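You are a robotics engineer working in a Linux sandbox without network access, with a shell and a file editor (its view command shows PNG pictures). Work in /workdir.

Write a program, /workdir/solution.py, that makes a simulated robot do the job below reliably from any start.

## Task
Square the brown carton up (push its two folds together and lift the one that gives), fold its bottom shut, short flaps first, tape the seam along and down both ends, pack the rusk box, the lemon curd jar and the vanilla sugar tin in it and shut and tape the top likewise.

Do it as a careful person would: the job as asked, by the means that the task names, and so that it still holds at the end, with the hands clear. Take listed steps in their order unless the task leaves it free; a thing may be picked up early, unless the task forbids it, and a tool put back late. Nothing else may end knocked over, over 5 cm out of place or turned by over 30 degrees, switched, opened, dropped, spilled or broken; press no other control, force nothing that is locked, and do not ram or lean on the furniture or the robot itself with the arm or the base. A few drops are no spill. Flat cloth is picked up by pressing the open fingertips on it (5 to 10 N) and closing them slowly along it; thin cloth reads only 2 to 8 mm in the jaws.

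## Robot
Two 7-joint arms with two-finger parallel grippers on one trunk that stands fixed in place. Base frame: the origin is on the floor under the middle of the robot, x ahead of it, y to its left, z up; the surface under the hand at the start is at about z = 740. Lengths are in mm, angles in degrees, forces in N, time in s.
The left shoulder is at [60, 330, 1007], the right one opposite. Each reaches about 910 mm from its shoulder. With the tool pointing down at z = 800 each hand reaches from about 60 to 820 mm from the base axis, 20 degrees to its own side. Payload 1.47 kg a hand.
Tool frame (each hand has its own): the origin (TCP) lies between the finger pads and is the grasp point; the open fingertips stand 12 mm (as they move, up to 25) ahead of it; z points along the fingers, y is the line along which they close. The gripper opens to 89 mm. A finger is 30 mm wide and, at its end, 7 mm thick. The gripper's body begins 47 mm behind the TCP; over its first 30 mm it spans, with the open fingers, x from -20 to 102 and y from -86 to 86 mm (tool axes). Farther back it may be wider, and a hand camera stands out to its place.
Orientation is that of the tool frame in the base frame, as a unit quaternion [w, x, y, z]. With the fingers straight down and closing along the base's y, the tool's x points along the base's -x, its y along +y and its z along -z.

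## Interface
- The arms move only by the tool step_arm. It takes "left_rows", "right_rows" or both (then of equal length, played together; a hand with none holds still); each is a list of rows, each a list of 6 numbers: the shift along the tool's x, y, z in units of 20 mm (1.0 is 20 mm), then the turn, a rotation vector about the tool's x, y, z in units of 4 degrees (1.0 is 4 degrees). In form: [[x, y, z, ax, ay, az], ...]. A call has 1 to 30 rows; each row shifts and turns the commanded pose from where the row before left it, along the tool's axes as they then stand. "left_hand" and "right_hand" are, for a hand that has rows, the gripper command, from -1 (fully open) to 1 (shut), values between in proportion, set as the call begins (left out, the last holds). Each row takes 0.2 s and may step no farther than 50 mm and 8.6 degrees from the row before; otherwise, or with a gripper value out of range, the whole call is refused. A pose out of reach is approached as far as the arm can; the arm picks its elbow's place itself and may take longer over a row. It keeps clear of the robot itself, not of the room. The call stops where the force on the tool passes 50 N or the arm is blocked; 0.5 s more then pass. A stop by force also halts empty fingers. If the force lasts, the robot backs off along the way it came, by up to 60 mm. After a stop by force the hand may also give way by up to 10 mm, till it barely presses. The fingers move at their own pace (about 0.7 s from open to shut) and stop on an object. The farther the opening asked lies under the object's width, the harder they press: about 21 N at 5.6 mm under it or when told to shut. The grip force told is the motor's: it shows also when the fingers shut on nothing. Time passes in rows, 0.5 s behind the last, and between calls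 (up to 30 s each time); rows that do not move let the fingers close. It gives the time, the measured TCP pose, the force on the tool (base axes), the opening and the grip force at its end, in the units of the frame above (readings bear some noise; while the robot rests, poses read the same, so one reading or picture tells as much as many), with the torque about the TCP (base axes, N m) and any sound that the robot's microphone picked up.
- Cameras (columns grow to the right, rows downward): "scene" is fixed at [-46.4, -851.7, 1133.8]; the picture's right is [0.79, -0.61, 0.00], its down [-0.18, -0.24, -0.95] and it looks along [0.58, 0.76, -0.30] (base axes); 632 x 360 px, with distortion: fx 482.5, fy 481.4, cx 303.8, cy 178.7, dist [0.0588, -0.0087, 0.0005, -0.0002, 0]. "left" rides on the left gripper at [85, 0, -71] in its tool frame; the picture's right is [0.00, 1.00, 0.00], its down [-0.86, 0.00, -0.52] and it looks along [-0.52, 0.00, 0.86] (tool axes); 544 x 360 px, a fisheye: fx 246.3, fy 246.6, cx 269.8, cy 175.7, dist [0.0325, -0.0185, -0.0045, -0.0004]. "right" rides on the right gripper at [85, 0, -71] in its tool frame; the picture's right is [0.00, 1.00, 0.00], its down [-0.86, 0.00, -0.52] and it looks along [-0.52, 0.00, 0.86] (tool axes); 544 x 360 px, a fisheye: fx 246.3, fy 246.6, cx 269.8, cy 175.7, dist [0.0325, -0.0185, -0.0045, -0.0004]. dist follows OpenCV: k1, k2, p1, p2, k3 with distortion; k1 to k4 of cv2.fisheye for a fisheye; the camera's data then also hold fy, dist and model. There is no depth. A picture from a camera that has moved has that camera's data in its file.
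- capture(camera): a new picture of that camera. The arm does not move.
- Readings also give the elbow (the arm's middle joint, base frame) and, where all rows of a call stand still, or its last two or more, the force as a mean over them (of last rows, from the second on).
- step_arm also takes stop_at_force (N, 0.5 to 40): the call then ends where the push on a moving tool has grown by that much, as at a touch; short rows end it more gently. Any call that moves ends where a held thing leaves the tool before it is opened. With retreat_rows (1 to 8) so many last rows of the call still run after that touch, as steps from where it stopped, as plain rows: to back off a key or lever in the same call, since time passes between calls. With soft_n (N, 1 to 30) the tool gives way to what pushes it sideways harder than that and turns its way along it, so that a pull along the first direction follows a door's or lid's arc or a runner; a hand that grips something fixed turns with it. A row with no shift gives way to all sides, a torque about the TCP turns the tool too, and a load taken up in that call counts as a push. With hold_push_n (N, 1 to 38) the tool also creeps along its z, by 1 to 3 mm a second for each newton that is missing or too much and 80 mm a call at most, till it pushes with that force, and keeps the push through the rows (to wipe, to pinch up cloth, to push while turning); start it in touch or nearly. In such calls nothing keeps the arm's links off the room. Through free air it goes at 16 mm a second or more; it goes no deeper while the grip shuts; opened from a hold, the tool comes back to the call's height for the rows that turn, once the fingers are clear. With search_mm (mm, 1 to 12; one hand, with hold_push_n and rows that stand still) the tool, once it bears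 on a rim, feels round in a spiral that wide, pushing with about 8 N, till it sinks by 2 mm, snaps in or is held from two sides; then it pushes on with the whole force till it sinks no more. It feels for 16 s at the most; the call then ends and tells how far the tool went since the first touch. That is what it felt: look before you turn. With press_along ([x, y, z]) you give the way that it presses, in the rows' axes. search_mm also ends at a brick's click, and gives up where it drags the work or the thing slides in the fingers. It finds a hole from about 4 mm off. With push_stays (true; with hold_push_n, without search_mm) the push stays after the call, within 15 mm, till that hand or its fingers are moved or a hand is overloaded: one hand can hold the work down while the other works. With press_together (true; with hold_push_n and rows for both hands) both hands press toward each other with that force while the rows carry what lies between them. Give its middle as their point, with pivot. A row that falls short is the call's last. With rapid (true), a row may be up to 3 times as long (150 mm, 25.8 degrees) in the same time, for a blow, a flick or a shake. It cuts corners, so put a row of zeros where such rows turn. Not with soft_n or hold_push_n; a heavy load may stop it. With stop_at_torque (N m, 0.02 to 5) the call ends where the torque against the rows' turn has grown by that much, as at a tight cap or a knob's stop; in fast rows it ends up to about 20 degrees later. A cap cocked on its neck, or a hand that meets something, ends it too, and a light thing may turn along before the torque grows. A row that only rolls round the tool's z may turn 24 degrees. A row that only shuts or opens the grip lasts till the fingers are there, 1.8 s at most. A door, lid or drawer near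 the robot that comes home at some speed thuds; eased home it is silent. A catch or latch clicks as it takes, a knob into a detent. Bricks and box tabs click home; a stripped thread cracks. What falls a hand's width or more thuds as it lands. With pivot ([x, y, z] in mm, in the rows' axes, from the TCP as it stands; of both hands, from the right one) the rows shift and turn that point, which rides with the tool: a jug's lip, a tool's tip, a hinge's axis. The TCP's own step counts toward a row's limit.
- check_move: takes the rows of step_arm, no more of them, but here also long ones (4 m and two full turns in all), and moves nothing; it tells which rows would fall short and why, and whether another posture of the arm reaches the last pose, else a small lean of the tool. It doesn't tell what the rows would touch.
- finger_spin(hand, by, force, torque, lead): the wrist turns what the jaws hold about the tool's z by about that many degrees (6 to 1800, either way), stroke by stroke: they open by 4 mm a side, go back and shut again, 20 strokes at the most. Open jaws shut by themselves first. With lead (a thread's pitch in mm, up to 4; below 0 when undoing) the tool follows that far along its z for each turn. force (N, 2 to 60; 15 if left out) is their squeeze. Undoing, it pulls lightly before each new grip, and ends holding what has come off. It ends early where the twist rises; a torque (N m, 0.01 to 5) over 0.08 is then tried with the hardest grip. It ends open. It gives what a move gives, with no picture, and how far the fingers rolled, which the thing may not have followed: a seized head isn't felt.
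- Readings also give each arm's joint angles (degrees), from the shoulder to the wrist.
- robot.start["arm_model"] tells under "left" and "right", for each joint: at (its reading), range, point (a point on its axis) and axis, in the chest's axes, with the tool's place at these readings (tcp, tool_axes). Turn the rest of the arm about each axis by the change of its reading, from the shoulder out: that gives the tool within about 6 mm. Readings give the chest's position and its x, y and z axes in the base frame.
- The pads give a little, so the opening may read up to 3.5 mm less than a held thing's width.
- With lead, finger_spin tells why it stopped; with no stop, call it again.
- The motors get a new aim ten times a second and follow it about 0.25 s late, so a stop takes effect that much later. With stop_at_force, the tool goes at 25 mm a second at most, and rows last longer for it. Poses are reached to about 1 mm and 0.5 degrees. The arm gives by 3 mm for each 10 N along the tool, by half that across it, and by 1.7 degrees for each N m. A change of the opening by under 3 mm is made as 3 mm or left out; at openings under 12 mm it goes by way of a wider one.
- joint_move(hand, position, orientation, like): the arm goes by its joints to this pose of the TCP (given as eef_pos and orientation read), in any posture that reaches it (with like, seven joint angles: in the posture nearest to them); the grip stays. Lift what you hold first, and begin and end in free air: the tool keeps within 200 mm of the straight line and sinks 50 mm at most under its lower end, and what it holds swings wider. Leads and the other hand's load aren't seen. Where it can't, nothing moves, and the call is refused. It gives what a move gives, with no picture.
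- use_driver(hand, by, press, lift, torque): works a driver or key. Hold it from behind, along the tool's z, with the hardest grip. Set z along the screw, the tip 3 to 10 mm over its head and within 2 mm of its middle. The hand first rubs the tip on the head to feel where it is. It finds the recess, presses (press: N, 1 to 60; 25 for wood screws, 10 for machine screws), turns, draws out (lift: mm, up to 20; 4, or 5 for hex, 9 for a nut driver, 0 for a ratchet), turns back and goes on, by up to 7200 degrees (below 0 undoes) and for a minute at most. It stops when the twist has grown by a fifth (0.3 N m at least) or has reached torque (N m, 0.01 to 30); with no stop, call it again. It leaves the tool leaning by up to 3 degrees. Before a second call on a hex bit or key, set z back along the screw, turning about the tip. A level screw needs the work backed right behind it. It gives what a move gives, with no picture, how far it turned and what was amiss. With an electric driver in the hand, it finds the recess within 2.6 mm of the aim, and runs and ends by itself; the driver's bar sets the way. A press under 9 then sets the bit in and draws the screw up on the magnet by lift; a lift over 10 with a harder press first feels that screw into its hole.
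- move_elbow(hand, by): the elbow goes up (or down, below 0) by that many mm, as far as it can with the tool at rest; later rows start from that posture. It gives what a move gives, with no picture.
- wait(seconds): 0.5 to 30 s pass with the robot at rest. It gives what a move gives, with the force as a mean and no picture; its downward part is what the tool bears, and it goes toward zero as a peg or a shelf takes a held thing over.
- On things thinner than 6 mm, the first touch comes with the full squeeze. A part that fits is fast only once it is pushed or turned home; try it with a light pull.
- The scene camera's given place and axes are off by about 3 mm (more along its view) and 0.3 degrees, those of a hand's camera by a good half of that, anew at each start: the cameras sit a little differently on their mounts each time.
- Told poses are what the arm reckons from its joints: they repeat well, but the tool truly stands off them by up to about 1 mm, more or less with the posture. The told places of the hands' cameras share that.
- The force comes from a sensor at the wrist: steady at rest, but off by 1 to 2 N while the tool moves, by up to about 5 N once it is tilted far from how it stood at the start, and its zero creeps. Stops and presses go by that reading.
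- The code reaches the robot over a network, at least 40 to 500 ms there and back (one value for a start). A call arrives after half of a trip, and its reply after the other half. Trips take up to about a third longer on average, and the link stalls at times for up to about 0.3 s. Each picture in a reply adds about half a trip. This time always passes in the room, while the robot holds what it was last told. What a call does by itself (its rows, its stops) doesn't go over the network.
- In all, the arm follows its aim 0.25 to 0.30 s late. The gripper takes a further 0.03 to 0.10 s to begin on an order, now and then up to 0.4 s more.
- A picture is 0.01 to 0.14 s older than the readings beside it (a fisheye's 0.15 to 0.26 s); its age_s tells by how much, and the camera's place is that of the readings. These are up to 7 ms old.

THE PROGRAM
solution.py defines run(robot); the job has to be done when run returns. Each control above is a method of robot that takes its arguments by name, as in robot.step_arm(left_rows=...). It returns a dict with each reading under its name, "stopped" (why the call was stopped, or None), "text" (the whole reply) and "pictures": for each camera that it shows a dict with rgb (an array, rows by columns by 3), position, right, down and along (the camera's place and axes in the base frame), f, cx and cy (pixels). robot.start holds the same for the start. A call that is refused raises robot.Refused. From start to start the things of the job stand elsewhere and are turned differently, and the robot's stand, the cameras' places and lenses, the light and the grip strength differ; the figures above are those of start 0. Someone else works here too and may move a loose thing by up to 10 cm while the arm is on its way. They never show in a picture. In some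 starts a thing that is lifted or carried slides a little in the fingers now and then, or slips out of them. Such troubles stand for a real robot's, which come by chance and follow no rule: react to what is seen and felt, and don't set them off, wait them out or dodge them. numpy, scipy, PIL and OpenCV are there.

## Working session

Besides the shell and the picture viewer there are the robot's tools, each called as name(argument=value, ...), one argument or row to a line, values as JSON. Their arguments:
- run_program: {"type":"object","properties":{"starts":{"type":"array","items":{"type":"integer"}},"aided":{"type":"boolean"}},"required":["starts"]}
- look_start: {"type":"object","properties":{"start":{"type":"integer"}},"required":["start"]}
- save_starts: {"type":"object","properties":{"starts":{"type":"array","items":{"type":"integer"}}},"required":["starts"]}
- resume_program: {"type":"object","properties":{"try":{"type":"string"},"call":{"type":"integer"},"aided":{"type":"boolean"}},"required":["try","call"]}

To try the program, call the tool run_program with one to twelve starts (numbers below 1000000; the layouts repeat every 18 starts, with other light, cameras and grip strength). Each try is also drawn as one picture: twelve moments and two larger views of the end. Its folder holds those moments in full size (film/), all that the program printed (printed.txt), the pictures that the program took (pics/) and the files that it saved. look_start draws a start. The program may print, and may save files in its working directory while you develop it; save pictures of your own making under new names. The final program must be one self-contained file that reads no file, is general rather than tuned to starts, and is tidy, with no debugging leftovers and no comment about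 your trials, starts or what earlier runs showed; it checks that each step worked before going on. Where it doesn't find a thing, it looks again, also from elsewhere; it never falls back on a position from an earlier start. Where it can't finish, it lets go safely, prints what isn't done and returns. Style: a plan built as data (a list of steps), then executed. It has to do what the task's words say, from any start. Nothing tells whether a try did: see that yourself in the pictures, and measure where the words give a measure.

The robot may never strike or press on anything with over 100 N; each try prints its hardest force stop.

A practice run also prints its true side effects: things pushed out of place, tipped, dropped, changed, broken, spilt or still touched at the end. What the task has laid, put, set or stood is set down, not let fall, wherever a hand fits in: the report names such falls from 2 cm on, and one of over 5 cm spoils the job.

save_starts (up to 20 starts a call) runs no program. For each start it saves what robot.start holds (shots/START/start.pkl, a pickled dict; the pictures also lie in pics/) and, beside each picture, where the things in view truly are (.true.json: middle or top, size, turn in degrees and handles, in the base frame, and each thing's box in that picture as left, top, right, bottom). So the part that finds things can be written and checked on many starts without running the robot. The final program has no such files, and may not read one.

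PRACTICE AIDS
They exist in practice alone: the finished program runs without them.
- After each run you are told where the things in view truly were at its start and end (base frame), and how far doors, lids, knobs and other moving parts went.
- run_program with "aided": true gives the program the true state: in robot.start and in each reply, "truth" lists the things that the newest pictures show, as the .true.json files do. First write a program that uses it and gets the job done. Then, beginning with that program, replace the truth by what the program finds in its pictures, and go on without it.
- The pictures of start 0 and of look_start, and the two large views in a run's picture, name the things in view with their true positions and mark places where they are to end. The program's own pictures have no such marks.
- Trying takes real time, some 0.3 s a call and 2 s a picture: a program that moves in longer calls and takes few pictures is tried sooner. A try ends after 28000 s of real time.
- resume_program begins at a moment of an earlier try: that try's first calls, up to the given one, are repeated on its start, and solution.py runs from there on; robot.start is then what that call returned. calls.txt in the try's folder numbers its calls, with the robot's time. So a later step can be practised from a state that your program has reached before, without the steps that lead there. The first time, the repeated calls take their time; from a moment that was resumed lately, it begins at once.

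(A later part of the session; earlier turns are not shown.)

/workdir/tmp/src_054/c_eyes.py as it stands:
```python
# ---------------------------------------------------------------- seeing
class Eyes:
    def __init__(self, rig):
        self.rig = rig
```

```bash
cd /workdir; sed -n 361,720p src/d_job.py; cat src/e_plan.py
```

```text
        both([(backing(a, 2.5), overfolding(a)) for a in steps(14, 77, 4)]
             + [(prop(a), overfolding(a)) for a in steps(77, 92, 3)], speed=8, rest=2)
        require(rig.force('right')[2] > 5, 'the fingers lost the fold of the carton')
        rig.move(left=[prop(92, -8), raised(prop(92, -25), 50), raised(prop(92, -140), 170)], speed=25)
        rig.move(right=[overfolding(a) for a in steps(92, 132, 4)], speed=9)
        for peak in range(136, 152, 3):
            rig.move(right=overfolding(peak), speed=4, rest=2)
            if rig.force('right')[2] > 9:
                break
        require(rig.force('right')[2] > 3, 'the fingers lost the fold of the carton')
        rig.move(right=[overfolding(a) for a in (*[peak] * SET_ROWS, *steps(peak, 92, 4))], speed=9)
        rig.move(right=raised(rig.aim['right'], 20), speed=3)
        self.box = C @ shift(-10, 0, FACE)
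        self.find_box('squared')

    # ---- turning the carton over

    def carry(self, end, corners, contact, stance):
        """Takes the carton between both hands, by its end walls, and sets it down with its frame at end."""
        rig, start = self.rig, self.box

        def hands(carton, off):
            poses = {}
            for hand, side in SIDE.items():
                slope, wrist = stance[hand]
                T = pose(np.zeros(3), [-side * cos(slope), 0, -sin(slope)], -Z)
                T = touching(T, [-15, 0, tip_length(45)], [side * (END + off), 0, 0])
                poses[hand] = carton @ shift(0, *contact) @ turn(X, wrist) @ T
            return poses

        def squeeze(carton):
            return (rig.force('right') - rig.force('left')) @ carton[:3, 0] / 2

        def lifted(s):
            T = between(start, end, s)
            return raised(T, TABLE + 10 - at(T, corners)[:, 2].min())

        rig.travel(start[2, 3] + corners[:, 2].max() + 60, **hands(start, 32), grips={'left': 45, 'right': 45})
        rig.tuck_elbow('left', 8)
        rig.move(**hands(start, 18), speed=12, rest=2)
        free, off = squeeze(start), -4.
        for _ in range(5):
            rig.move(**hands(start, off), speed=3, rest=2)
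            missing = 8 - (squeeze(start) - free)
            if abs(missing) < 1.2:
                break
            off -= float(np.clip(missing * 0.7, -3, 3))
        require(abs(missing) < 3, 'the carton is not between the hands')
        path = [hands(lifted(s), off) for s in np.linspace(0, 1, 16)]
        rig.move(**{hand: [p[hand] for p in path] for hand in HANDS}, speed=16, swing=6, rest=2)
        rig.move(**hands(raised(end, -0.5), off), speed=4, rest=1)
        rig.move(**{hand: [T, raised(T, 60)] for hand, T in hands(end, 22).items()}, speed=15)

    def roll(self, state, result, height, offset, contact, left, right):
        """Rolls the carton a quarter turn away from the robot; its middle ends that high and that far off its spot."""
        self.find_box(state)
        start, goal = self.box, shift(*offset, height) @ self.spot
        self.carry(goal @ turn(X, -90), box_corners(*EXTENT[state]), contact, {'left': left, 'right': right})
        self.box = goal
        try:
            self.find_box(result)
        except Trouble:
            self.box = start
            raise

    # ---- flaps

    def fold_short_flaps(self, peak):
        rig = self.rig
        F = self.place_box('open', 'shorts in').pose

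        def tips(angles, off=0.):
            return {hand: [F @ on_flap(downward(np.zeros(3), 90 - 90 * side, np.interp(a, [110, 150], [15, 6]), 90 - 90 * side),
                                       np.array([side * HALF_U, 0, SHORT_HINGE]), side * X, a,
                                       np.interp(a, [110, 165], [52, 42]), off) for a in angles]
                    for hand, side in SIDE.items()}
        start = tips([0], 14)
        rig.travel(F[2, 3] + ON_FLAPS + 45, start['left'][0], start['right'][0], grips={'left': 0, 'right': 0})
        require(not rig.move(**tips([0, 10, 20]), speed=9, stop_at_force=15), 'a short flap is jammed')
        rig.move(**tips([*steps(20, peak, 8), *[peak] * SET_ROWS, *steps(peak, 55, 10)]), speed=9)
        rig.move(**{hand: shift(F[:3, :3] @ [side * 45, 0, 80]) @ rig.aim[hand] for hand, side in SIDE.items()}, speed=20)
        angles = self.find_box('shorts in', 'open').figures
        require(min(angles.get(side, 0) for side in HANDS) > 48 and gap(F, self.box)[0] < 35, 'a short flap is not folded in')

    def fold_long_flaps(self):
        rig = self.rig
        fit = self.place_box('shorts in', *['ajar', 'shut'] * self.folded)
        F, clear = fit.pose, fit.pose[2, 3] + ON_FLAPS + 45
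        near_angle, far_angle = (fit.figures.get('long', 88) + side * fit.figures.get('uneven', 0) for side in (-1, 1))

        def fork(height):
            v = np.interp(height, [-5, 12], [46, 37])
            return F @ touching(downward(np.zeros(3), 90, 12, 90), [15, 0, tip_length(89)], [0, v, SHORT_HINGE + height])

        def near_tool(angle):
            return ASIDE @ downward(np.zeros(3), -90, np.interp(angle, [0, 55], [12, 25]), -90)

        def near_face(angle, off=0., radius=47.):
            return F @ on_flap(near_tool(angle), np.array([-45, -HALF_V, LONG_HINGE]), -Y, angle, radius, off)

        def near(angle, bite=0.):
            if angle > 65:
                return near_face(angle, 0, np.interp(angle, [65, 73], [74, 47]))
            along, outer = Z * cos(angle) + Y * sin(angle), Z * sin(angle) - Y * cos(angle)
            edge = [-45, -HALF_V, LONG_HINGE] + (FLAP - bite * np.interp(angle, [35, 62], [1, 0])) * along + CARD * outer
            return F @ touching(near_tool(angle), [0, 6, tip_length(0)], edge)

        def far(angle, off=0.):
            T = downward(np.zeros(3), 90, np.interp(angle, [0, 70], [12, 25]), 90)
            return F @ on_flap(T, np.array([88, HALF_V, LONG_HINGE]), Y, angle, np.interp(angle, [40, 90], [60, 55]), off)

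        if fit.name == 'shorts in':
            rig.travel(clear, near(near_angle, -20), fork(50), grips={'left': 0, 'right': 89})
            free = rig.force('left')
            rig.move(near(near_angle, -3), [fork(12), fork(-5)], speed=6, rest=1)
            require(rig.force('right')[2] < 18, 'the short flaps do not go down')
            bite = self.feel('left', near(near_angle), -Z, 2., 6, free)
            self.folded = True
            rig.move(left=[near(a, bite) for a in (*steps(near_angle, 65, 5), *steps(65, 73, 2), *steps(73, 90, 5))]
                     + [self.holder(-45, -42, -15)], speed=7, rest=2)
            require((rig.force('left') - free)[2] > 5, 'the first long flap did not go down')
            rig.move(right=[fork(12), fork(40)], speed=10)
            rig.travel(clear, right=far(far_angle, 25), grips={'right': 0})
            rig.move(right=[far(a) for a in (far_angle, *steps(far_angle, 90, 8))] + [far(90, -8)], speed=9)
        else:
            angles = [min(near_angle, far_angle) - 5, *steps(min(near_angle, far_angle) - 5, 90, 6)]
            rig.travel(clear, near_face(angles[0], 20), far(angles[0], 20), grips={'left': 0, 'right': 0})
            rig.move([near_face(a) for a in angles] + [self.holder(-45, -42, -15)], [far(a) for a in angles] + [far(90, -8)], speed=7)
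        self.hold = self.holder(35, -6, -11, 30)
        rig.move(left=[self.holder(-45, -42, -2), self.holder(35, -6, 0, 30), self.hold], speed=6, rest=1)
        rig.move(right=shift(F[:3, :3] @ [30, 30, 70]) @ rig.aim['right'], speed=12)

    def holder(self, u, v, height, lean=25.):
        """The left hand with its fingertips' lower edge that high above the shut flaps."""
        T = ASIDE @ downward(np.zeros(3), -90, lean, -90)
        return self.box @ touching(T, [15, 6, tip_length(0)], [u, v, ON_BOTTOM + height])

    def spread_long_flaps(self):
        """Bends the long top flaps outward, which makes room for the hand."""
        self.place_box('open')
        self.bend_long_flaps(0, -97, -40)
        self.folded = False
        self.find_box('spread')

    def raise_long_flaps(self):
        """Bends them back until they stand about upright, but not in the short flaps' way."""
        for more in (0, 2, 5, 8):
            angles = self.place_box('spread' if self.spread else 'open').figures
            angle, uneven = angles['long'], abs(angles.get('uneven', 0))
            if angle < -15:
                self.bend_long_flaps(angle + 5, 3 + more, -18)
            elif angle + uneven / 2 > -2:
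                self.bend_long_flaps(angle, -25 - more, -7)
            else:
                return
        raise Trouble('the long flaps do not stand upright')

    def bend_long_flaps(self, first, peak, last):
        """Pushes both long flaps at once from the first angle to the peak, and lets them spring back to the last."""
        rig, F = self.rig, self.box

        def tip(side, angle, off):
            T = (ASIDE if side < 0 else np.eye(4)) @ downward(np.zeros(3), 0, 15, 90 * side)
            hinge = np.array([-25, side * HALF_V, LONG_HINGE])
            if peak < first:
                return on_flap(T, hinge, side * Y, angle, 62, off, inside=True)
            edge = hinge + FLAP * (Z * cos(angle) - side * Y * sin(angle)) + side * (CARD + off) * Y
            return touching(T, [0, 12.5 * side, tip_length(0) - 16], edge)

        def tips(angles, off=0.):
            return {hand: [F @ tip(side, a, off) for a in angles] for hand, side in SIDE.items()}
        start = tips([first], 16 if peak < first else 22)
        for hand in ('right', 'left'):
            rig.travel(F[2, 3] + ON_FLAPS + 45, **{hand: start[hand][0]}, grips={hand: 0})
        rig.move(**tips([first, *steps(first, peak, 8), *[peak] * SET_ROWS, *steps(peak, last, 10)]), speed=9)
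        self.spread = last < -30
        rig.move(**{hand: raised(rig.aim[hand], 70) for hand in HANDS}, speed=20)

    # ---- taping

    def roller(self, u, height, tilt, v=0.):
        """The hand that holds the roller at u and that high above the shut flaps, the handle tilted ahead.

        Beside the seam the gun leans back over it, which keeps the wrist in reach."""
        gun = pose(np.zeros(3), Y, -Z * cos(tilt) - X * sin(tilt))
        return self.box @ shift(u, v, ON_BOTTOM + height) @ turn(X, v / 8) @ gun @ self.in_hand

    def lay_tape(self):
        rig = self.rig
        self.find_box('held shut')
        self.pick_gun()
        if not self.gun_sits_well():
            self.put_gun_down()
            self.pick_gun()
            require(self.gun_sits_well(), 'the tape gun keeps sliding in the fingers')
        wall, top = END + ROLLER, ROLLER
        rig.move(right=[self.roller(*stop) for stop in CROSSING], speed=24, swing=5)
        rig.move(left=self.hold, right=self.roller(-wall - 14, -FIRST_LEG, 8), speed=12, rest=2)
        rig.settle('right')
        require(self.gun_sits_well(), 'the tape gun has slid in the fingers')
        free = rig.force('right')
        start = -wall + self.feel('right', self.roller(-wall, -FIRST_LEG, 8), X, 2., WALL_PUSH, free, 1.5)
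        rig.move(right=[self.roller(start, 19, 8), self.roller(-END + 8, 19, 10), self.roller(-END + 10, 9, 10)], speed=4)
        level = top - self.feel('right', self.roller(-END + 12, top, 10), -Z, 4., SEAM_PUSH, free)
        rig.move(left=[raised(self.hold, 18), self.holder(-20, -68, 8, 32), self.holder(-20, -68, -10, 32)], speed=10)
        rig.move(right=[self.roller(20, level, 25), self.roller(END - 10, level - 2, 52)], speed=7, swing=3)
        rig.move(right=self.roller(END + 4, level - 2, 52), speed=3)
        for beyond in (12, 21, 30):
            rig.move(right=[self.roller(wall + beyond, height, 52) for height in (level + 1, -22)], speed=3)
            if (rig.force('right') - free)[2] < 7:
                break
        finish = wall - self.feel('right', self.roller(wall, -22, 52), -X, 10. - beyond, WALL_PUSH, free, 1.5)
        rig.move(right=self.roller(finish, -LAST_LEG, 52), speed=4, rest=2)
        for tilt in (38, 33):
            rig.move(right=self.roller(finish, -LAST_LEG, tilt), swing=2, rest=2)

    def leave_tape(self):
        rig = self.rig
        wall = END + ROLLER
        rig.move(right=[self.roller(wall + 40, -LAST_LEG, 36), self.roller(wall + 60, 0, 20)], speed=8, swing=4, rest=2)
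        rig.move(left=[self.holder(-20, -68, 10, 32), self.holder(-150, -66, 110)], speed=20)
        self.put_gun_down()
        self.withdraw('left')

    def check_tape(self):
        F = self.find_box('shut').pose
        seen = {0: self.eyes.last}
        tools = {hand: self.eyes.above(at(F, side * 270, 0, ON_BOTTOM), yaw_of(F) + 90, 200) for hand, side in SIDE.items()}
        self.rig.travel(F[2, 3] + ON_BOTTOM + 110, **tools)
        seen.update({side: self.eyes.look(hand) for hand, side in SIDE.items()})
        for end, where in ((0, 'along the seam'), (-1, 'down the left end'), (1, 'down the right end')):
            require(seen[end].unbroken(TAPE[end], F) > TAPE[end].least, f'tape is missing {where}')

    # ---- packing

    def inside(self, name):
        """Where the last look into the carton shows the good, if it does."""
        u, v, floor, heading, _ = PLACES[name]
        fit = self.eyes.last.find(WARES[name], self.box @ frame(u, v, floor, heading), 170, WARES[name].swing)
        u, v, _ = at(inv(self.box), fit.pose[:3, 3])
        return fit.pose if fit.score > LEAST_INSIDE[name] and abs(u) < HALF_U and abs(v) < HALF_V else None

    def find_good(self, name):
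        hands = sorted(HANDS, key=lambda hand: abs(self.goods[name][1, 3] + 60 - SHOULDER[hand][1]))
        self.withdraw(hands[1])
        fit = self.eyes.follow(hands[0], [WARES[name]], self.goods[name])
        if not fit:
            self.withdraw(hands[0])
            fit = self.eyes.search(hands, [WARES[name]], BOARD, 0)
        if gap(found(fit, name).pose, self.goods[name])[0] > 12:
            self.moved.add(name)
        self.goods[name] = fit.pose

    def choose_grip(self, name, hand, grip, place):
        """The cost of taking the good with that hand, and the good's frame turned the best way for it."""
        good = self.goods[name]
        others = [T for other, T in self.goods.items() if other != name and other not in self.packed]

        def cost(T):
            fingers = at(T, [[0, 44, 0], [0, -44, 0]])
            room = min([50] + [np.linalg.norm(p - other[:3, 3]) for p in fingers for other in others])
            room = min(room, self.room_by_box(T @ grip) + 25)
            return (max(-40, *(strain(hand, P @ grip) for P in (T, raised(T, 150), raised(place, 150))))
                    + 2 * (50 - room) + max(0, at(T, 130, 0, 0)[0] - 600) / 3 + gap(T, place)[1] / 30)
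        turns = np.arange(0, 360, 15 if name in LIDS else 180)
        return min(((cost(T), T) for T in (good @ turn(Z, yaw) for yaw in turns)), key=lambda option: option[0])

    def reach_for(self, name, grip, place):
        """Brings a hand over a good that stands outside the carton. Tells which hand, and the good's frame."""
        rig, clear = self.rig, self.box[2, 3] + ON_FLAPS + 70
        hand = min(HANDS, key=lambda hand: self.choose_grip(name, hand, grip, place)[0])
        self.withdraw('right' if hand == 'left' else 'left')
        T = self.choose_grip(name, hand, grip, place)[1]
        rig.travel(clear, **{hand: raised(T @ grip, 85)}, grips={hand: GOODS[name][1] + 20})
        fit = self.eyes.look(hand).find(WARES[name], self.goods[name], 18, min(12, WARES[name].swing))
        require(fit.score > 0.8 * WARES[name].least, f'the {name} is no longer where it was')
        T, self.goods[name] = fit.pose @ inv(self.goods[name]) @ T, fit.pose
        if name in self.moved:
            T[2, 3] = self.feel_level(hand, name, T @ grip)
        return hand, T

    def feel_level(self, hand, name, tool):
        """Touches the top of a good to tell whether it stands on the board or on the table."""
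        rig, (_, width, height) = self.rig, GOODS[name]
        probe = fingertips_on(tool, [*self.goods[name][:2, 3], BOARD + height])
        rig.grip(**{hand: 0})
        rig.move(**{hand: raised(probe, 8)}, speed=15)
        on_board = rig.move(**{hand: raised(probe, -5)}, speed=1, stop_at_force=2)
        rig.move(**{hand: raised(probe, 30)}, speed=15)
        rig.grip(**{hand: width + 20})
        return BOARD if on_board else TABLE

    def pack(self, name):
        rig = self.rig
        F = self.place_box('spread').pose
        u, v, floor, heading, lean = PLACES[name]
        place, width = F @ frame(u, v, floor, heading), GOODS[name][1]
        grip = downward([0 if name in LIDS else 4, 0, 28], 0, lean, 0) @ shift(0, 0, -16)
        fallen = self.inside(name)
        if fallen is None:
            self.find_good(name)
            hand, T = self.reach_for(name, grip, place)
            rig.move(**{hand: raised(T @ grip, 35)}, speed=20)
        else:
            hand, T = 'right', fallen @ turn(Z, 180 * (gap(fallen, place)[1] > 90))
            self.withdraw('left')
            rig.travel(F[2, 3] + ON_FLAPS + 65, right=raised(T @ grip, 150), grips={hand: width + 12})
        require(not rig.move(**{hand: T @ grip}, speed=5, stop_at_force=6), f'the fingers do not get round the {name}')
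        rig.take(hand, width - 1, width - 9, name)
        try:
            rig.travel(F[2, 3] + ON_FLAPS + 65, **{hand: raised(place @ grip, 150)}, speed=25)
            rig.approach(**{hand: raised(place @ grip, 25)})
            rig.move(**{hand: raised(place @ grip, -8)}, speed=3, stop_at_force=3)
        finally:
            self.goods[name] = frame(*rig.aim[hand][:2, 3], BOARD, 0)
            self.moved.add(name)
        rig.release(hand, width + 6)
        rig.move(**{hand: raised(rig.aim[hand], 160)}, speed=15)
        self.find_box('spread')
        require(self.inside(name) is not None, f'the {name} is not seen in the carton')
        self.packed.add(name)

    # ---- when a step has gone wrong

    def let_go(self):
        """Sets down what the hands hold and takes them out of the way."""
        rig = self.rig
        if self.in_hand is not None and 'right' in rig.holds:
            self.put_gun_down()
        elif self.in_hand is not None:
            self.gun = self.in_hand = None
        backed = {hand: rig.aim[hand] @ shift(0, 0, -15) for hand in HANDS if hand not in rig.holds}
        with contextlib.suppress(Trouble):
            rig.move(**{hand: [T, in_reach(hand, raised(T, max(0, 1000 - T[2, 3])))] for hand, T in backed.items()}, speed=20)
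        for hand in list(rig.holds):
            rig.move(**{hand: raised(rig.aim[hand], TABLE + 30 - rig.aim[hand][2, 3])}, speed=5, stop_at_force=4)
            rig.release(hand, rig.width(hand) + 12)
            rig.move(**{hand: raised(rig.aim[hand], 1000 - rig.aim[hand][2, 3])}, speed=20)
        for hand in HANDS:
            self.withdraw(hand)


def found(fit, name):
    require(fit, f'the {name} is nowhere to be seen')
    return fit


def box_corners(near, far, low, high):
    return np.array(list(itertools.product((-END, END), (near, far), (low, high))))


# ---------------------------------------------------------------- the plan

# A step: what it is for, the method that does it, its arguments, and by how many steps to go on after each failure.
Step = collections.namedtuple('Step', 'what action arguments fallback', defaults=((), (0,)))
TRIES = 5


def shut_and_tape(side, short_peak, jammed):
    return [
        Step(f'fold the short {side} flaps', Job.fold_short_flaps, (short_peak,), jammed),
        Step('have the tape gun at hand', Job.park_gun),
        Step(f'fold the long {side} flaps', Job.fold_long_flaps),
        Step(f'tape the {side} seam and both ends', Job.lay_tape, fallback=(-2,)),
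        Step('put the tape gun down', Job.leave_tape, fallback=(1,)),
        Step('have the tape gun out of the way', Job.park_gun),
        Step(f'check the tape on the {side}', Job.check_tape, fallback=(0, -4))]


PLAN = [
    Step('find the things', Job.survey),
    Step('move the tape gun out of the way', Job.park_gun),
    Step('slide the flat carton to where there is room', Job.slide_flat),
    Step('square the carton up', Job.square_up, fallback=(-1,)),
    Step('stand the carton bottom up', Job.roll, ('squared', 'open', ON_FLAPS, (0, 0), (0, 38), (26, 52), (32, 45))),
    *shut_and_tape('bottom', 145, (0,)),
    Step('lay the carton on its side', Job.roll, ('shut', 'on its side', FACE, (40, -10), (-38, 0), (36, 47), (32, 20))),
    Step('stand the carton on its bottom', Job.roll, ('on its side', 'open', ON_BOTTOM, (0, 0), (-29, 38), (49, 50), (38, 50))),
    Step('spread the long top flaps', Job.spread_long_flaps),
    *[Step(f'pack the {name}', Job.pack, (name,)) for name in GOODS],
    Step('raise the long top flaps', Job.raise_long_flaps),
    *shut_and_tape('top', 122, (-1, 0)),
    Step('put the tape gun back', Job.return_gun),
    Step('take the hands clear', Job.withdraw, HANDS)]


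def execute(job, plan, refusal, index=0):
    """Works through the steps. Returns those that are left undone."""
    failures = collections.Counter()
    while index < len(plan):
        step = plan[index]
        try:
            step.action(job, *step.arguments)
            index += 1
        except (Trouble, refusal) as trouble:
            print(f'Could not {step.what}: {trouble}.')
            onward = step.fallback[failures[index] % len(step.fallback)]
            failures[index] += 1
            for _ in range(3):
                try:
                    job.let_go()
                    break
                except (Trouble, refusal) as further:
                    print(f'While letting go: {further}.')
            if failures[index] >= TRIES:
                return plan[index:]
            index += onward
    return []


def run(robot):
    undone = execute(Job(robot), PLAN, robot.Refused)
    print('Not done: ' + '; '.join(step.what for step in undone) + '.' if undone else 'The carton is packed, shut and taped.')
```

```bash
cd /workdir; cat src/c_eyes.py; cat lg.sh; cat tmp/droptest.py; ls runs | tail -20
```

```text
# ---------------------------------------------------------------- outlines

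# colours as log(red / green) and log(green / blue) against white, how far they may stray, and how much glare pales them
BROWN, RED, GOLD = (0.25, 0.40, 0.36, 0), (0.78, 0.12, 0.32, 0), (0.17, 0.72, 0.30, 0.75)
BLUE, WHITE, ORANGE = (-0.45, -0.32, 0.36, 0.5), (0.05, 0.10, 0.20, 0), (0.52, 0.45, 0.24, 0)
AMBER = (0.34, 0.58, 0.5, 0)
HUE, WOOD_HUE = np.float32([1, -0.6]), 0.06
LIDS = {'lemon curd jar': (25., GOLD), 'vanilla sugar tin': (28., BLUE)}
SAMPLES = (np.arange(3) + 0.5) / 3


def line(a, b, outward, colour, piece=36.):
    """An edge in short pieces of three points, each with the way out of the thing and the colour within."""
    count = max(1, round(np.linalg.norm(np.subtract(b, a)) / piece))
    share = (np.arange(count)[:, None] + SAMPLES)[..., None] / count
    points = a + share * np.subtract(b, a)
    return np.concatenate([points, np.broadcast_to([*outward, *colour], (count, 3, 7))], axis=-1)


def arc(middle, radius, colour, first=0., last=360., count=12):
    angles = first + (last - first) * (np.arange(count)[:, None] + SAMPLES) / count
    outward = np.stack([cos(angles), sin(angles), 0 * angles], axis=-1)
    return np.concatenate([middle + radius * outward, outward, np.broadcast_to(colour, (count, 3, 4))], axis=-1)


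def rectangle(left, right, near, far, z, colour, piece=36., skew=0.):
    def corner(u, v):
        return u + v * sin(skew), v, z
    return [line(corner(left, v), corner(right, v), side * Y, colour, piece) for v, side in ((near, -1), (far, 1))] + [
        line(corner(u, near), corner(u, far), side * X, colour, piece) for u, side in ((left, -1), (right, 1))]


def flat_outline(angle=2.):
    """The carton lying on its front wall, its side walls raised by the angle."""
    left, z = -HALF_U + 2 * HALF_V * cos(angle), 3 + 2 * HALF_V * sin(angle)
    right = left + 2 * HALF_U
    edges = [line((u, -ON_FLAPS, h), (u, ON_FLAPS, h), side * X, BROWN, 42) for u, h, side in ((-HALF_U, 5, -1), (right + 2, z - 2, 1))]
    for side in (-1, 1):
        v = side * ON_FLAPS
        edges += [line((-HALF_U, v, 5), (left, v, z), side * Y, BROWN, 48), line((left, v, z), (right, v, z), side * Y, BROWN, 44)]
        edges += [line((left - 3 * way, side * 55, z), (left - 3 * way, v, z), way * X, BROWN, 24) for way in (-1, 1)]
    return edges


def lying_outline(far):
    return rectangle(-HALF_U - 1, HALF_U + 1, -ON_FLAPS, far - 1, FACE, BROWN)


def shut_outline(skew=0.):
    return rectangle(-HALF_U, HALF_U, -FACE + 1.5, FACE - 1.5, ON_BOTTOM, BROWN, 26, skew)


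def on_long_flap(side, angle, radius, u, skew):
    return (u + side * HALF_V * sin(skew), side * (HALF_V - radius * sin(angle) + CARD * max(0, cos(2 * angle))),
            LONG_HINGE + radius * cos(angle))


def long_flap_outline(side, angle, skew=0.):
    """The tip and the two ends of an upper long flap."""
    def edge(first, last, outward):
        return line(on_long_flap(side, angle, *first, skew), on_long_flap(side, angle, *last, skew), outward, BROWN)
    return [edge((FLAP, -HALF_U), (FLAP, HALF_U), (-side if angle > 25 else side) * Y)] + [
        edge((0, end * HALF_U), (FLAP, end * HALF_U), end * X) for end in (-1, 1)]


def open_outline(skew=0., left=0., right=0., long=0., uneven=0.):
    """The upper flaps of an upright carton, folded in by the given angles."""
    def on_short(side, radius, v):
        angle = left if side < 0 else right
        return (side * (HALF_U - radius * sin(angle) + CARD * cos(angle)) + v * sin(skew), v,
                SHORT_HINGE + radius * cos(angle) + CARD * sin(angle))
    shorts_in, edges = max(left, right) > 30, []
    for side in (-1, 1):
        angle = long + side * uneven
        edges += long_flap_outline(side, angle, skew)[:3 if abs(long) > 25 or shorts_in else 1]
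        if abs(long) > 25:
            hinge = [on_long_flap(side, angle, 0, u, skew) for u in (-HALF_U, HALF_U)]
            edges.append(line(*hinge, np.sign(long) * side * Y, BROWN))
        if long > 25:
            continue
        edges.append(line(on_short(side, FLAP, -HALF_V), on_short(side, FLAP, HALF_V), (-side if shorts_in else side) * X, BROWN, 30))
        if shorts_in:
            edges.append(line(*[(side * END + v * sin(skew), v, SHORT_HINGE) for v in (-HALF_V, HALF_V)], side * X, BROWN))
            edges += [line(on_short(side, 0, v * 74), on_short(side, FLAP, v * 74), v * Y, BROWN) for v in (-1, 1)]
    return edges


def tape_outline(end, aside=0.):
    """The edges of the tape down one end wall (end is -1 or 1) or along the seam (0)."""
    ends = [(end * END, ON_BOTTOM - depth) for depth in (10, 46)] if end else [(u, ON_BOTTOM) for u in (-96, 96)]
    return [line(*[(u, aside + side * TAPE_WIDTH / 2, z) for u, z in ends], side * Y, AMBER, 12) for side in (-1, 1)]


def placed(T, edges):
    return [np.concatenate([at(T, edge[..., :3]), edge[..., 3:]], axis=-1) for edge in edges]


def gun_outline(side):
    """The tape gun with its open side up (1), its plate up (-1), or on edge, resting on its roll and handle (0)."""
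    near, far = (side * HANDLE[1] + way * HANDLE_WIDTH / 2 for way in (-1, 1))
    if side > 0:
        return [arc(HUB + 26 * Z, HUB_RADIUS, RED)] + rectangle(-295, -165, near, far, 14, RED, 22)
    if side < 0:
        plate = [line((-183, -18, 26), (-183, -75, 26), -X, WHITE, 14), line((-183, -75, 26), (-80, -75, 26), -Y, WHITE),
                 line((-183, -18, 26), (-80, -9, 26), Y, WHITE), arc(HUB * [1, -1, 1] + 22 * Z, HUB_RADIUS, RED, -145, -35, 4)]
        return placed(shift(0, 0, 8) @ turn(Y, -4), plate + rectangle(-295, -186, near, far, 14, RED, 22)[:3])
    roll = [line((-140, y, 62), (-72, y, 62), np.sign(y) * Y, AMBER, 18) for y in (-24, 24)]
    roll.append(line((-160, -24, 25), (-160, 24, 25), -X, AMBER, 16))
    return roll + placed(shift(HUB[0], 0, 24.5) @ turn(Y, -21), rectangle(-189, -59, -15.5, 15.5, 36, RED, 22)[:3])


def good_outline(name):
    length, width, height = GOODS[name]
    if name in LIDS:
        return [arc(height * Z, *LIDS[name])]
    return (rectangle(-length / 2, length / 2, -width / 2, width / 2, height, ORANGE, 26)
            + rectangle(-46, 46, -18.5, 18.5, height, WHITE, 20))


# A thing to look for: its outline, the outline's own figures (first value and range), the point to look at,
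# how far it may be turned from where it is expected, and the share of the outline that has to show.
Sought = collections.namedtuple('Sought', 'name outline figures middle swing least')
Fit = collections.namedtuple('Fit', 'name pose figures score')

SKEW, UNEVEN, RIM = {'skew': (0, 5)}, {'uneven': (0, 5)}, (0, 0, ON_FLAPS - 10)
CARTON = {sought.name: sought for sought in (
    Sought('flat', flat_outline, {}, (75, 0, 90), 40, 0.36),
    Sought('half open', flat_outline, {'angle': (38, 32)}, (75, 0, 110), 24, 0.42),
    Sought('squared', functools.partial(lying_outline, ON_FLAPS), {}, (0, 0, FACE + 40), 24, 0.42),
    Sought('on its side', functools.partial(lying_outline, ON_BOTTOM), {}, (0, -35, FACE), 24, 0.42),
    Sought('open', open_outline, {'skew': (0, 10), 'long': (-4, 14)}, RIM, 24, 0.42),
    Sought('spread', open_outline, {**SKEW, 'long': (-52, 14), **UNEVEN}, (0, 0, ON_FLAPS), 24, 0.37),
    Sought('shorts in', open_outline, {'left': (72, 24), 'right': (72, 24), **SKEW, 'long': (0, 10), **UNEVEN}, RIM, 24, 0.45),
    Sought('ajar', open_outline, {'long': (54, 16), **UNEVEN, **SKEW}, RIM, 24, 0.37),
    Sought('held shut', shut_outline, SKEW, (70, 10, ON_BOTTOM), 8, 0.33),
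    Sought('shut', shut_outline, SKEW, (0, 0, ON_BOTTOM), 24, 0.42))}
GUN = {side: Sought(name, functools.partial(gun_outline, side), {}, (x, side * HANDLE[1], 14), 180, 0.6)
       for side, x, name in ((1, -190, 'tape gun'), (-1, -200, 'upturned tape gun'), (0, -222, 'tape gun on edge'))}
WARES = {name: Sought(name, functools.partial(good_outline, name), {}, (0, 0, size[2]),
                      0 if name in LIDS else 90, 0.55) for name, size in GOODS.items()}
LEAST_INSIDE = {'rusk box': 0.38, 'lemon curd jar': 0.62, 'vanilla sugar tin': 0.42}
TAPE = {end: Sought('tape', functools.partial(tape_outline, end), {'aside': (0, 18)}, (0, 0, 0), 0, 0.3) for end in (-1, 0, 1)}


# ---------------------------------------------------------------- seeing

class View:
    """A picture of a hand's camera, in which outlines are sought."""

    def __init__(self, picture, opening):
        self.picture = picture
        self.axes = np.column_stack([picture[axis] for axis in ('right', 'down', 'along')]).astype(np.float32)
        rgb = picture['rgb'].astype(np.float32)
        white = np.log(np.median(rgb[-22:-4, 170:-170], axis=(0, 1)) + 2)
        rows, columns = np.indices(rgb.shape[:2]) - np.array([picture['cy'], picture['cx']])[:, None, None]
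        beside = np.clip(1.2 * (abs(columns) - opening - 26), 0, 90)
        free = (rows < np.where(abs(columns) < opening - 10, 135, 20 + beside)) & (np.hypot(rows, columns) < 262)
        self.layers = {}
        for blur in (1, 1.5, 2.5):
            r, g, b = np.moveaxis(np.log(cv2.GaussianBlur(rgb, (0, 0), blur) + 2) - white, -1, 0)
            self.layers[blur] = np.dstack([(r + g + b) / 3, r - g, g - b, free]).astype(np.float32)

    def sample(self, points, blur):
        """Brightness, two colour ratios and a share of being in view, at each of the points."""
        x, y, z = np.moveaxis((points - self.picture['position']).astype(np.float32) @ self.axes, -1, 0)
        aside = np.hypot(x, y) + 1e-6
        angle = np.minimum(np.arctan2(aside, z), 1.4)
        scale = angle * np.polyval(np.float32([*self.picture['dist'][3::-1], 1]), angle * angle) / aside
        columns = np.float32(self.picture['cx'] + self.picture['f'] * x * scale).reshape(len(points), -1)
        rows = np.float32(self.picture['cy'] + self.picture['fy'] * y * scale).reshape(len(points), -1)
        return cv2.remap(self.layers[blur], columns, rows, cv2.INTER_LINEAR).reshape(*x.shape, 4)

    @staticmethod
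    def stray(seen, colour):
        """How far the sampled colours lie from the expected ones, in units of what is allowed."""
        glare = colour[..., 3:] * np.clip((seen[..., :1] + 0.3) / 1.1, 0, 1)
        return np.linalg.norm(seen[..., 1:3] - colour[..., :2] * (1 - glare), axis=-1) / colour[..., 2]

    def support(self, pieces, base, places, span, blur):
        """For each place (x, y, yaw in the frame base) and each piece, how well the picture shows that edge."""
        c, s = cos(places[:, 2]), sin(places[:, 2])
        turns = base[:3, :3] @ np.moveaxis([[c, -s, 0 * c], [s, c, 0 * c], [0 * c, 0 * c, 1 + 0 * c]], -1, 0)
        origins = at(base, places * [1, 1, 0])
        sides = np.stack([pieces[..., :3] + way * span * pieces[..., 3:6] for way in (-1, 1)])
        points = sides.reshape(-1, 3) @ np.swapaxes(turns, 1, 2) + origins[:, None]
        seen = self.sample(points, blur).reshape(len(places), 2, -1, 3, 4).mean(3)
        inside, outside, colour = seen[:, 0], seen[:, 1], pieces[:, 0, 6:]
        step = outside - inside
        hue = (step[..., 1:3] @ HUE) * np.sign(WOOD_HUE - colour[:, :2] @ HUE)
        contrast = (step[..., 0] / 0.35) ** 2 + (step[..., 2] / 0.15) ** 2 + (np.maximum(hue, 0) / 0.03) ** 2
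        doubt = self.stray(inside, colour) ** 4 + (np.minimum(hue, 0) / 0.035) ** 2
        return contrast / (contrast + 1) / (1 + doubt) * (np.minimum(inside[..., 3], outside[..., 3]) > 0.99)

    def find(self, sought, guess, reach, swing):
        """The best fit of the thing within reach mm and swing degrees of the guess, which has the benefit of the doubt."""
        middle = np.array([*sought.middle[:2], 0])
        base = guess @ shift(middle)

        def outline(figures):
            return np.concatenate(sought.outline(**figures)) - np.pad(middle, (0, 7))

        figures = {name: first for name, (first, _) in sought.figures.items()}
        pieces = outline(figures)
        notch = 450 / np.linalg.norm(pieces[..., :2], axis=-1).max()
        shifts, turns = (step * np.arange(-int(far / step), int(far / step) + 1) for far, step in ((reach, 6.), (swing, notch)))
        places = np.stack(np.meshgrid(shifts, shifts, turns, indexing='ij'), axis=-1)
        scores, likely, colour = np.zeros(places.shape[:3]), np.ones(places.shape[:2], bool), pieces[-1, 0, 6:]
        if reach and tuple(colour) != BROWN:
            seen = self.sample(at(base, places[:, :, 0] * [1, 1, 0] + sought.middle[2] * Z), 2.5)
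            likely = self.stray(seen, colour) < 1.3
        for row in np.flatnonzero(likely.any(1)):
            tried = places[row, likely[row]].reshape(-1, 3)
            scores[row, likely[row]] = self.support(pieces, base, tried, 5, 2.5).mean(1).reshape(-1, len(turns))
        peaks = (scores == ndimage.maximum_filter(scores, 3)) & (scores > 0)
        seeds = [np.zeros(3), *places[peaks][np.argsort(-scores[peaks])[:5]]]
        moves = np.array(list(itertools.product((0, -1, 1), repeat=3))) * [2.5, 2.5, notch / 3 * (swing > 0)] * (reach > 0)
        fits = [self.refine(outline, sought.figures, base, seed, moves) for seed in seeds]
        place, figures, score = max(fits, key=lambda fit: fit[2] + 0.04 * (np.hypot(*fit[0][:2]) < 25))
        return Fit(sought.name, base @ frame(*place[:2], 0, place[2]) @ shift(-middle), figures, score)

    def unbroken(self, strip, place):
        """How well the strip shows where it shows least, by the better of its two edges."""
        edges = strip.outline(**self.find(strip, place, 0, 0).figures)
        return np.maximum(*[self.support(edge, place, np.zeros((1, 3)), 3, 1.5) for edge in edges]).min()

    def red_disc(self, radius, normal):
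        """The middle of the red disc ahead of the fingers, judged by its place and size in the picture."""
        picture, patches = self.picture, ndimage.label(self.layers[1.5][:150, :, 1:3] @ HUE > 0.35)[0]
        pixels = np.argwhere(patches == 1 + np.bincount(patches.ravel(), minlength=2)[1:].argmax())
        require(len(pixels) > 3000, 'the hub of the tape gun is not seen')
        aside = (pixels.mean(0)[::-1] - [picture['cx'], picture['cy']]) / picture['f']
        angle = np.linalg.norm(aside)
        ray = self.axes @ [*aside * np.sinc(angle / np.pi), np.cos(angle)]
        return picture['position'] + ray * picture['f'] * radius * np.sqrt(np.pi * abs(ray @ normal) / len(pixels))

    def refine(self, outline, ranges, base, place, moves):
        figures = {name: first for name, (first, _) in ranges.items()}
        for share, span, blur in ((1, 4, 2.5), (0.5, 3, 1.5), (0.25, 2, 1), (0.1, 2, 1)):
            for name, (_, spread) in ranges.items():
                options = [{**figures, name: figures[name] + share ** 1.5 * spread * step} for step in np.linspace(-1, 1, 11)]
                figures = max(options, key=lambda option: self.support(outline(option), base, place[None], span, blur).mean())
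            pieces = outline(figures)
            for _ in range(4):
                place = place + share * moves[self.support(pieces, base, place + share * moves, span, blur).mean(1).argmax()]
        return place, figures, float(self.support(pieces, base, place[None], 3, 1.5).mean())


class Eyes:
    """Takes the hands' cameras to where things can be seen from above."""

    STATIONS = {'left': [(440, 130), (430, 380), (600, 100)], 'right': [(450, -330), (450, -600), (680, -420)]}

    def __init__(self, rig):
        self.rig = rig
        self.last = None

    @staticmethod
    def above(point, heading=0., height=300.):
        return touching(downward(np.zeros(3), heading, 14, heading + 180), CAMERA, point + height * Z)

    def over(self, station):
        return self.above(np.array([*station, TABLE]), 0, 430)

    def look(self, hand, tool=None):
        if tool is not None:
            tool = in_reach(hand, tool, 690)
            if max(gap(tool, self.rig.aim[hand])) > 6:
                self.rig.travel(max(tool[2, 3], 1030), **{hand: tool})
        self.last = View(self.rig.picture(hand), self.rig.width(hand))
        return self.last

    @staticmethod
    def best(view, options, guess, reach):
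        """The option that shows best, and by how much it does what it has to."""
        for most in (24, 180):
            fits = [(view.find(sought, guess, reach, min(most, sought.swing)), sought) for sought in options]
            fit, sought = max(fits, key=lambda pair: pair[0].score / pair[1].least)
            if fit.score >= sought.least or sought.swing <= most:
                break
        return fit, sought, fit.score / sought.least

    def follow(self, hand, options, guess, heading=0., height=300.):
        """Looks down on where a thing is expected, goes after it if it lies elsewhere, and looks again if in doubt."""
        sought, offsets = options[0], [(0, 0, 0), (25, 40, 40), (-25, -40, 80)]
        for _ in range(5):
            x, y, z = offsets[0]
            point = at(guess, sought.middle) + [x, y, 0]
            fit, found, sureness = self.best(self.look(hand, self.above(point, heading, height + z)), options, guess, 130)
            near = np.linalg.norm((at(fit.pose, found.middle) - point)[:2]) < 40 + np.hypot(x, y)
            if near and sureness >= 1:
                return fit
            if sureness >= 0.7 and not near:
                guess, sought = fit.pose, found
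            elif not (offsets := offsets[1:]):
                break
        return None

    def search(self, hands, options, level, yaw):
        """Looks over the table for a thing that lies at that level."""
        for hand in hands:
            for station in self.STATIONS[hand]:
                guess = frame(*station, level, yaw) @ shift(*-np.array(options[0].middle[:2]), 0)
                fit, _, sureness = self.best(self.look(hand, self.over(station)), options, guess, 290)
                if 0.6 <= sureness < 1:
                    fit = self.follow(hand, options, fit.pose)
                if sureness >= 0.6 and fit:
                    return fit
        return None


#!/bin/bash
# lg.sh run_start K0 K1 [q] : log of executed steps k0..k1
f=$(ls -d /workdir/runs/$1*|head -1)/log.txt
if [ -n "$4" ]; then sed -n "/== step [0-9]* k$2 /,/== step [0-9]* k$3 /p" $f | sed 's/  */ /g; s/\[ /[/g' | cut -c1-200; else sed -n "/== step [0-9]* k$2 /,/== step [0-9]* k$3 /p" $f | sed 's/q\[[^]]*\]//g; s/stopped in row/S/; s/\.0,/,/g; s/  */ /g; s/\[ /[/g; s/ t[0-9]* step/ s/' | cut -c1-150; fi
import sys; sys.path.insert(0,'/workdir')
import dev,job as J
from dev import *
def arm(targets,gun=True):
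    """opens the fingers after so many rows of carrying, once for each target"""
    play=J.Rig.play;take=J.Rig.take;st=dict(rows=None)
    def taken(s,hand,width,opening,name):
        take(s,hand,width,opening,name)
        st['rows']=0 if targets and (s.robot.step in(8,22) if gun else name in GOODS) else None
    def played(s,paths,grips,**o):
        n=len(next(iter(paths.values())));h=next(iter(s.holds),None)
        if st['rows'] is None or h not in paths: return play(s,paths,grips,**o)
        k=targets[0]-st['rows']
        if k>=n: st['rows']+=n;return play(s,paths,grips,**o)
        t=targets.pop(0);st['rows']=None
        if k>0: play(s,{a:p[:k] for a,p in paths.items()},grips,**o)
        w=s.holds.pop(h);play(s,{a:p[k:k+2] for a,p in paths.items()},{h:w+9});s.settle(*HANDS);s.robot.wait(seconds=1.5)
        print('DROP',t,s.aim[h][:3,3].round());raise Dropped('dropped on purpose')
    J.Rig.play,J.Rig.take,J.TRIES=played,taken,9
def run(robot):
    y=robot.start['right_eef_pos'][0]
    rng=np.random.default_rng(int(y*10))
    arm([int(x+rng.integers(-2,3)) for x in (14,21,27,33,39,45,52)])
    session(robot,stop=9,most=12)
067_start41
067_start42
067_start43
067_start44
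067_start45
068_start42
068_start45
069_start46
069_start47
069_start48
069_start49
069_start50
069_start51
069_start52
069_start53
069_start54
069_start55
070_start56
070_start59
070_start66
```

```bash
cd /workdir; for s in 56 59 66; do echo "#### $s"; grep -v '^ *$' runs/070_start$s/printed.txt | cut -c1-200 | head -60; grep -n '^== step' runs/070_start$s/log.txt | tr '\n' ' ' | cut -c1-1500; echo; done
```

```text
#### 56
== step 6 k26 (resume call 730) have the tape gun at hand
Could not tape the bottom seam and both ends: dropped on purpose.
Could not tape the bottom seam and both ends: dropped on purpose.
Could not tape the bottom seam and both ends: dropped on purpose.
Could not tape the bottom seam and both ends: dropped on purpose.
Could not have the tape gun at hand: the tape gun is nowhere to be seen.
Could not have the tape gun at hand: the tape gun is nowhere to be seen.
Could not have the tape gun at hand: the tape gun is nowhere to be seen.
Could not have the tape gun at hand: the right hand fell short by 26 mm and 0 degrees.
Could not have the tape gun at hand: the right hand fell short by 36 mm and 0 degrees.
Could not have the tape gun at hand: the right hand fell short by 43 mm and 0 degrees.
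Could not have the tape gun at hand: the right hand fell short by 68 mm and 137 degrees.
Could not have the tape gun at hand: the right hand fell short by 72 mm and 142 degrees.
1:== step 0 k0 (resume call 0) find the things 9:== step 1 k1 (resume call 8) move the tape gun out of the way 24:== step 2 k2 (resume call 26) slide the flat carton to where there is room 36:== step 3 k3 (resume call 37) square the carton up 63:== step 4 k4 (resume call 64) stand the carton bottom up 78:== step 5 k5 (resume call 80) fold the short bottom flaps 92:== step 6 k6 (resume call 93) have the tape gun at hand 93:== step 7 k7 (resume call 93) fold the long bottom flaps 112:== step 8 k8 (resume call 113) tape the bottom seam and both ends 137:== step 6 k9 (resume call 137) have the tape gun at hand 159:== step 7 k10 (resume call 155) fold the long bottom flaps 169:== step 8 k11 (resume call 163) tape the bottom seam and both ends 195:== step 6 k12 (resume call 188) have the tape gun at hand 293:== step 7 k13 (resume call 263) fold the long bottom flaps 316:== step 8 k14 (resume call 283) tape the bottom seam and both ends 339:== step 6 k15 (resume call 305) have the tape gun at hand 438:== step 7 k16 (resume call 381) fold the long bottom flaps 448:== step 8 k17 (resume call 389) tape the bottom seam and both ends 472:== step 6 k18 (resume call 414) have the tape gun at hand 604:== step 6 k19 (resume call 477) have the tape gun at hand 725:== step 6 k20 (resume call 536) have the tape gun at hand 854:== step 6 k21 (resume call 599) have the tape gun at hand 1023:== step 6 k22 (resume call 689) have the tape gun at hand 1039:== step 6 k23 (resume call 698) have the tap

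#### 59
== step 6 k32 (resume call 776) have the tape gun at hand
Could not tape the bottom seam and both ends: dropped on purpose.
Could not tape the bottom seam and both ends: the right hand lost what it held.
Could not tape the bottom seam and both ends: dropped on purpose.
Could not tape the bottom seam and both ends: dropped on purpose.
Could not tape the bottom seam and both ends: dropped on purpose.
Could not tape the bottom seam and both ends: dropped on purpose.
Could not have the tape gun at hand: the tape gun does not come to lie right.
Could not tape the bottom seam and both ends: dropped on purpose.
While letting go: the hands are in each other's way.
While letting go: the hands are in each other's way.
Could not have the tape gun at hand: the tape gun is nowhere to be seen.
Could not have the tape gun at hand: the tape gun is nowhere to be seen.
Could not have the tape gun at hand: the tape gun is nowhere to be seen.
Could not have the tape gun at hand: the tape gun is nowhere to be seen.
1:== step 0 k0 (resume call 0) find the things 10:== step 1 k1 (resume call 9) move the tape gun out of the way 25:== step 2 k2 (resume call 27) slide the flat carton to where there is room 36:== step 3 k3 (resume call 37) square the carton up 61:== step 4 k4 (resume call 62) stand the carton bottom up 76:== step 5 k5 (resume call 78) fold the short bottom flaps 91:== step 6 k6 (resume call 92) have the tape gun at hand 92:== step 7 k7 (resume call 92) fold the long bottom flaps 113:== step 8 k8 (resume call 114) tape the bottom seam and both ends 139:== step 6 k9 (resume call 139) have the tape gun at hand 162:== step 7 k10 (resume call 158) fold the long bottom flaps 185:== step 8 k11 (resume call 178) tape the bottom seam and both ends 206:== step 6 k12 (resume call 198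) have the tape gun at hand 229:== step 7 k13 (resume call 217) fold the long bottom flaps 239:== step 8 k14 (resume call 225) tape the bottom seam and both ends 263:== step 6 k15 (resume call 248) have the tape gun at hand 297:== step 7 k16 (resume call 276) fold the long bottom flaps 307:== step 8 k17 (resume call 284) tape the bottom seam and both ends 332:== step 6 k18 (resume call 310) have the tape gun at hand 357:== step 7 k19 (resume call 328) fold the long bottom flaps 381:== step 8 k20 (resume call 349) tape the bottom seam and both ends 406:== step 6 k21 (resume call 375) have the tape gun at hand 458:== step 7 k22 (resume call 417) fold the long bottom flaps 483:== step 8 k23 (resume call 439) ta

#### 66
== step 7 k29 (resume call 955) fold the long bottom flaps
Could not tape the bottom seam and both ends: dropped on purpose.
Could not tape the bottom seam and both ends: dropped on purpose.
Could not tape the bottom seam and both ends: dropped on purpose.
Could not tape the bottom seam and both ends: dropped on purpose.
Could not tape the bottom seam and both ends: dropped on purpose.
Could not fold the long bottom flaps: the carton is not seen shorts in or ajar or shut.
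Could not fold the long bottom flaps: the carton is not seen shorts in or ajar or shut.
Could not fold the long bottom flaps: the carton is not seen shorts in or ajar or shut.
Could not fold the long bottom flaps: the carton is not seen shorts in or ajar or shut.
Could not fold the long bottom flaps: the carton is not seen shorts in or ajar or shut.
Could not fold the long bottom flaps: the carton is not seen shorts in or ajar or shut.
Could not fold the long bottom flaps: the carton is not seen shorts in or ajar or shut.
1:== step 0 k0 (resume call 0) find the things 14:== step 1 k1 (resume call 13) move the tape gun out of the way 28:== step 2 k2 (resume call 30) slide the flat carton to where there is room 40:== step 3 k3 (resume call 41) square the carton up 67:== step 4 k4 (resume call 68) stand the carton bottom up 82:== step 5 k5 (resume call 84) fold the short bottom flaps 96:== step 6 k6 (resume call 97) have the tape gun at hand 97:== step 7 k7 (resume call 97) fold the long bottom flaps 116:== step 8 k8 (resume call 117) tape the bottom seam and both ends 140:== step 6 k9 (resume call 140) have the tape gun at hand 163:== step 7 k10 (resume call 159) fold the long bottom flaps 173:== step 8 k11 (resume call 167) tape the bottom seam and both ends 197:== step 6 k12 (resume call 190) have the tape gun at hand 220:== step 7 k13 (resume call 209) fold the long bottom flaps 245:== step 8 k14 (resume call 231) tape the bottom seam and both ends 268:== step 6 k15 (resume call 253) have the tape gun at hand 306:== step 7 k16 (resume call 282) fold the long bottom flaps 316:== step 8 k17 (resume call 290) tape the bottom seam and both ends 340:== step 6 k18 (resume call 315) have the tape gun at hand 371:== step 7 k19 (resume call 338) fold the long bottom flaps 381:==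 step 8 k20 (resume call 346) tape the bottom seam and both ends 407:== step 6 k21 (resume call 373) have the tape gun at hand 624:== step 7 k22 (resume call 479) fold the long bottom flaps 767:== step 7 k23 (resume call 547) f
```

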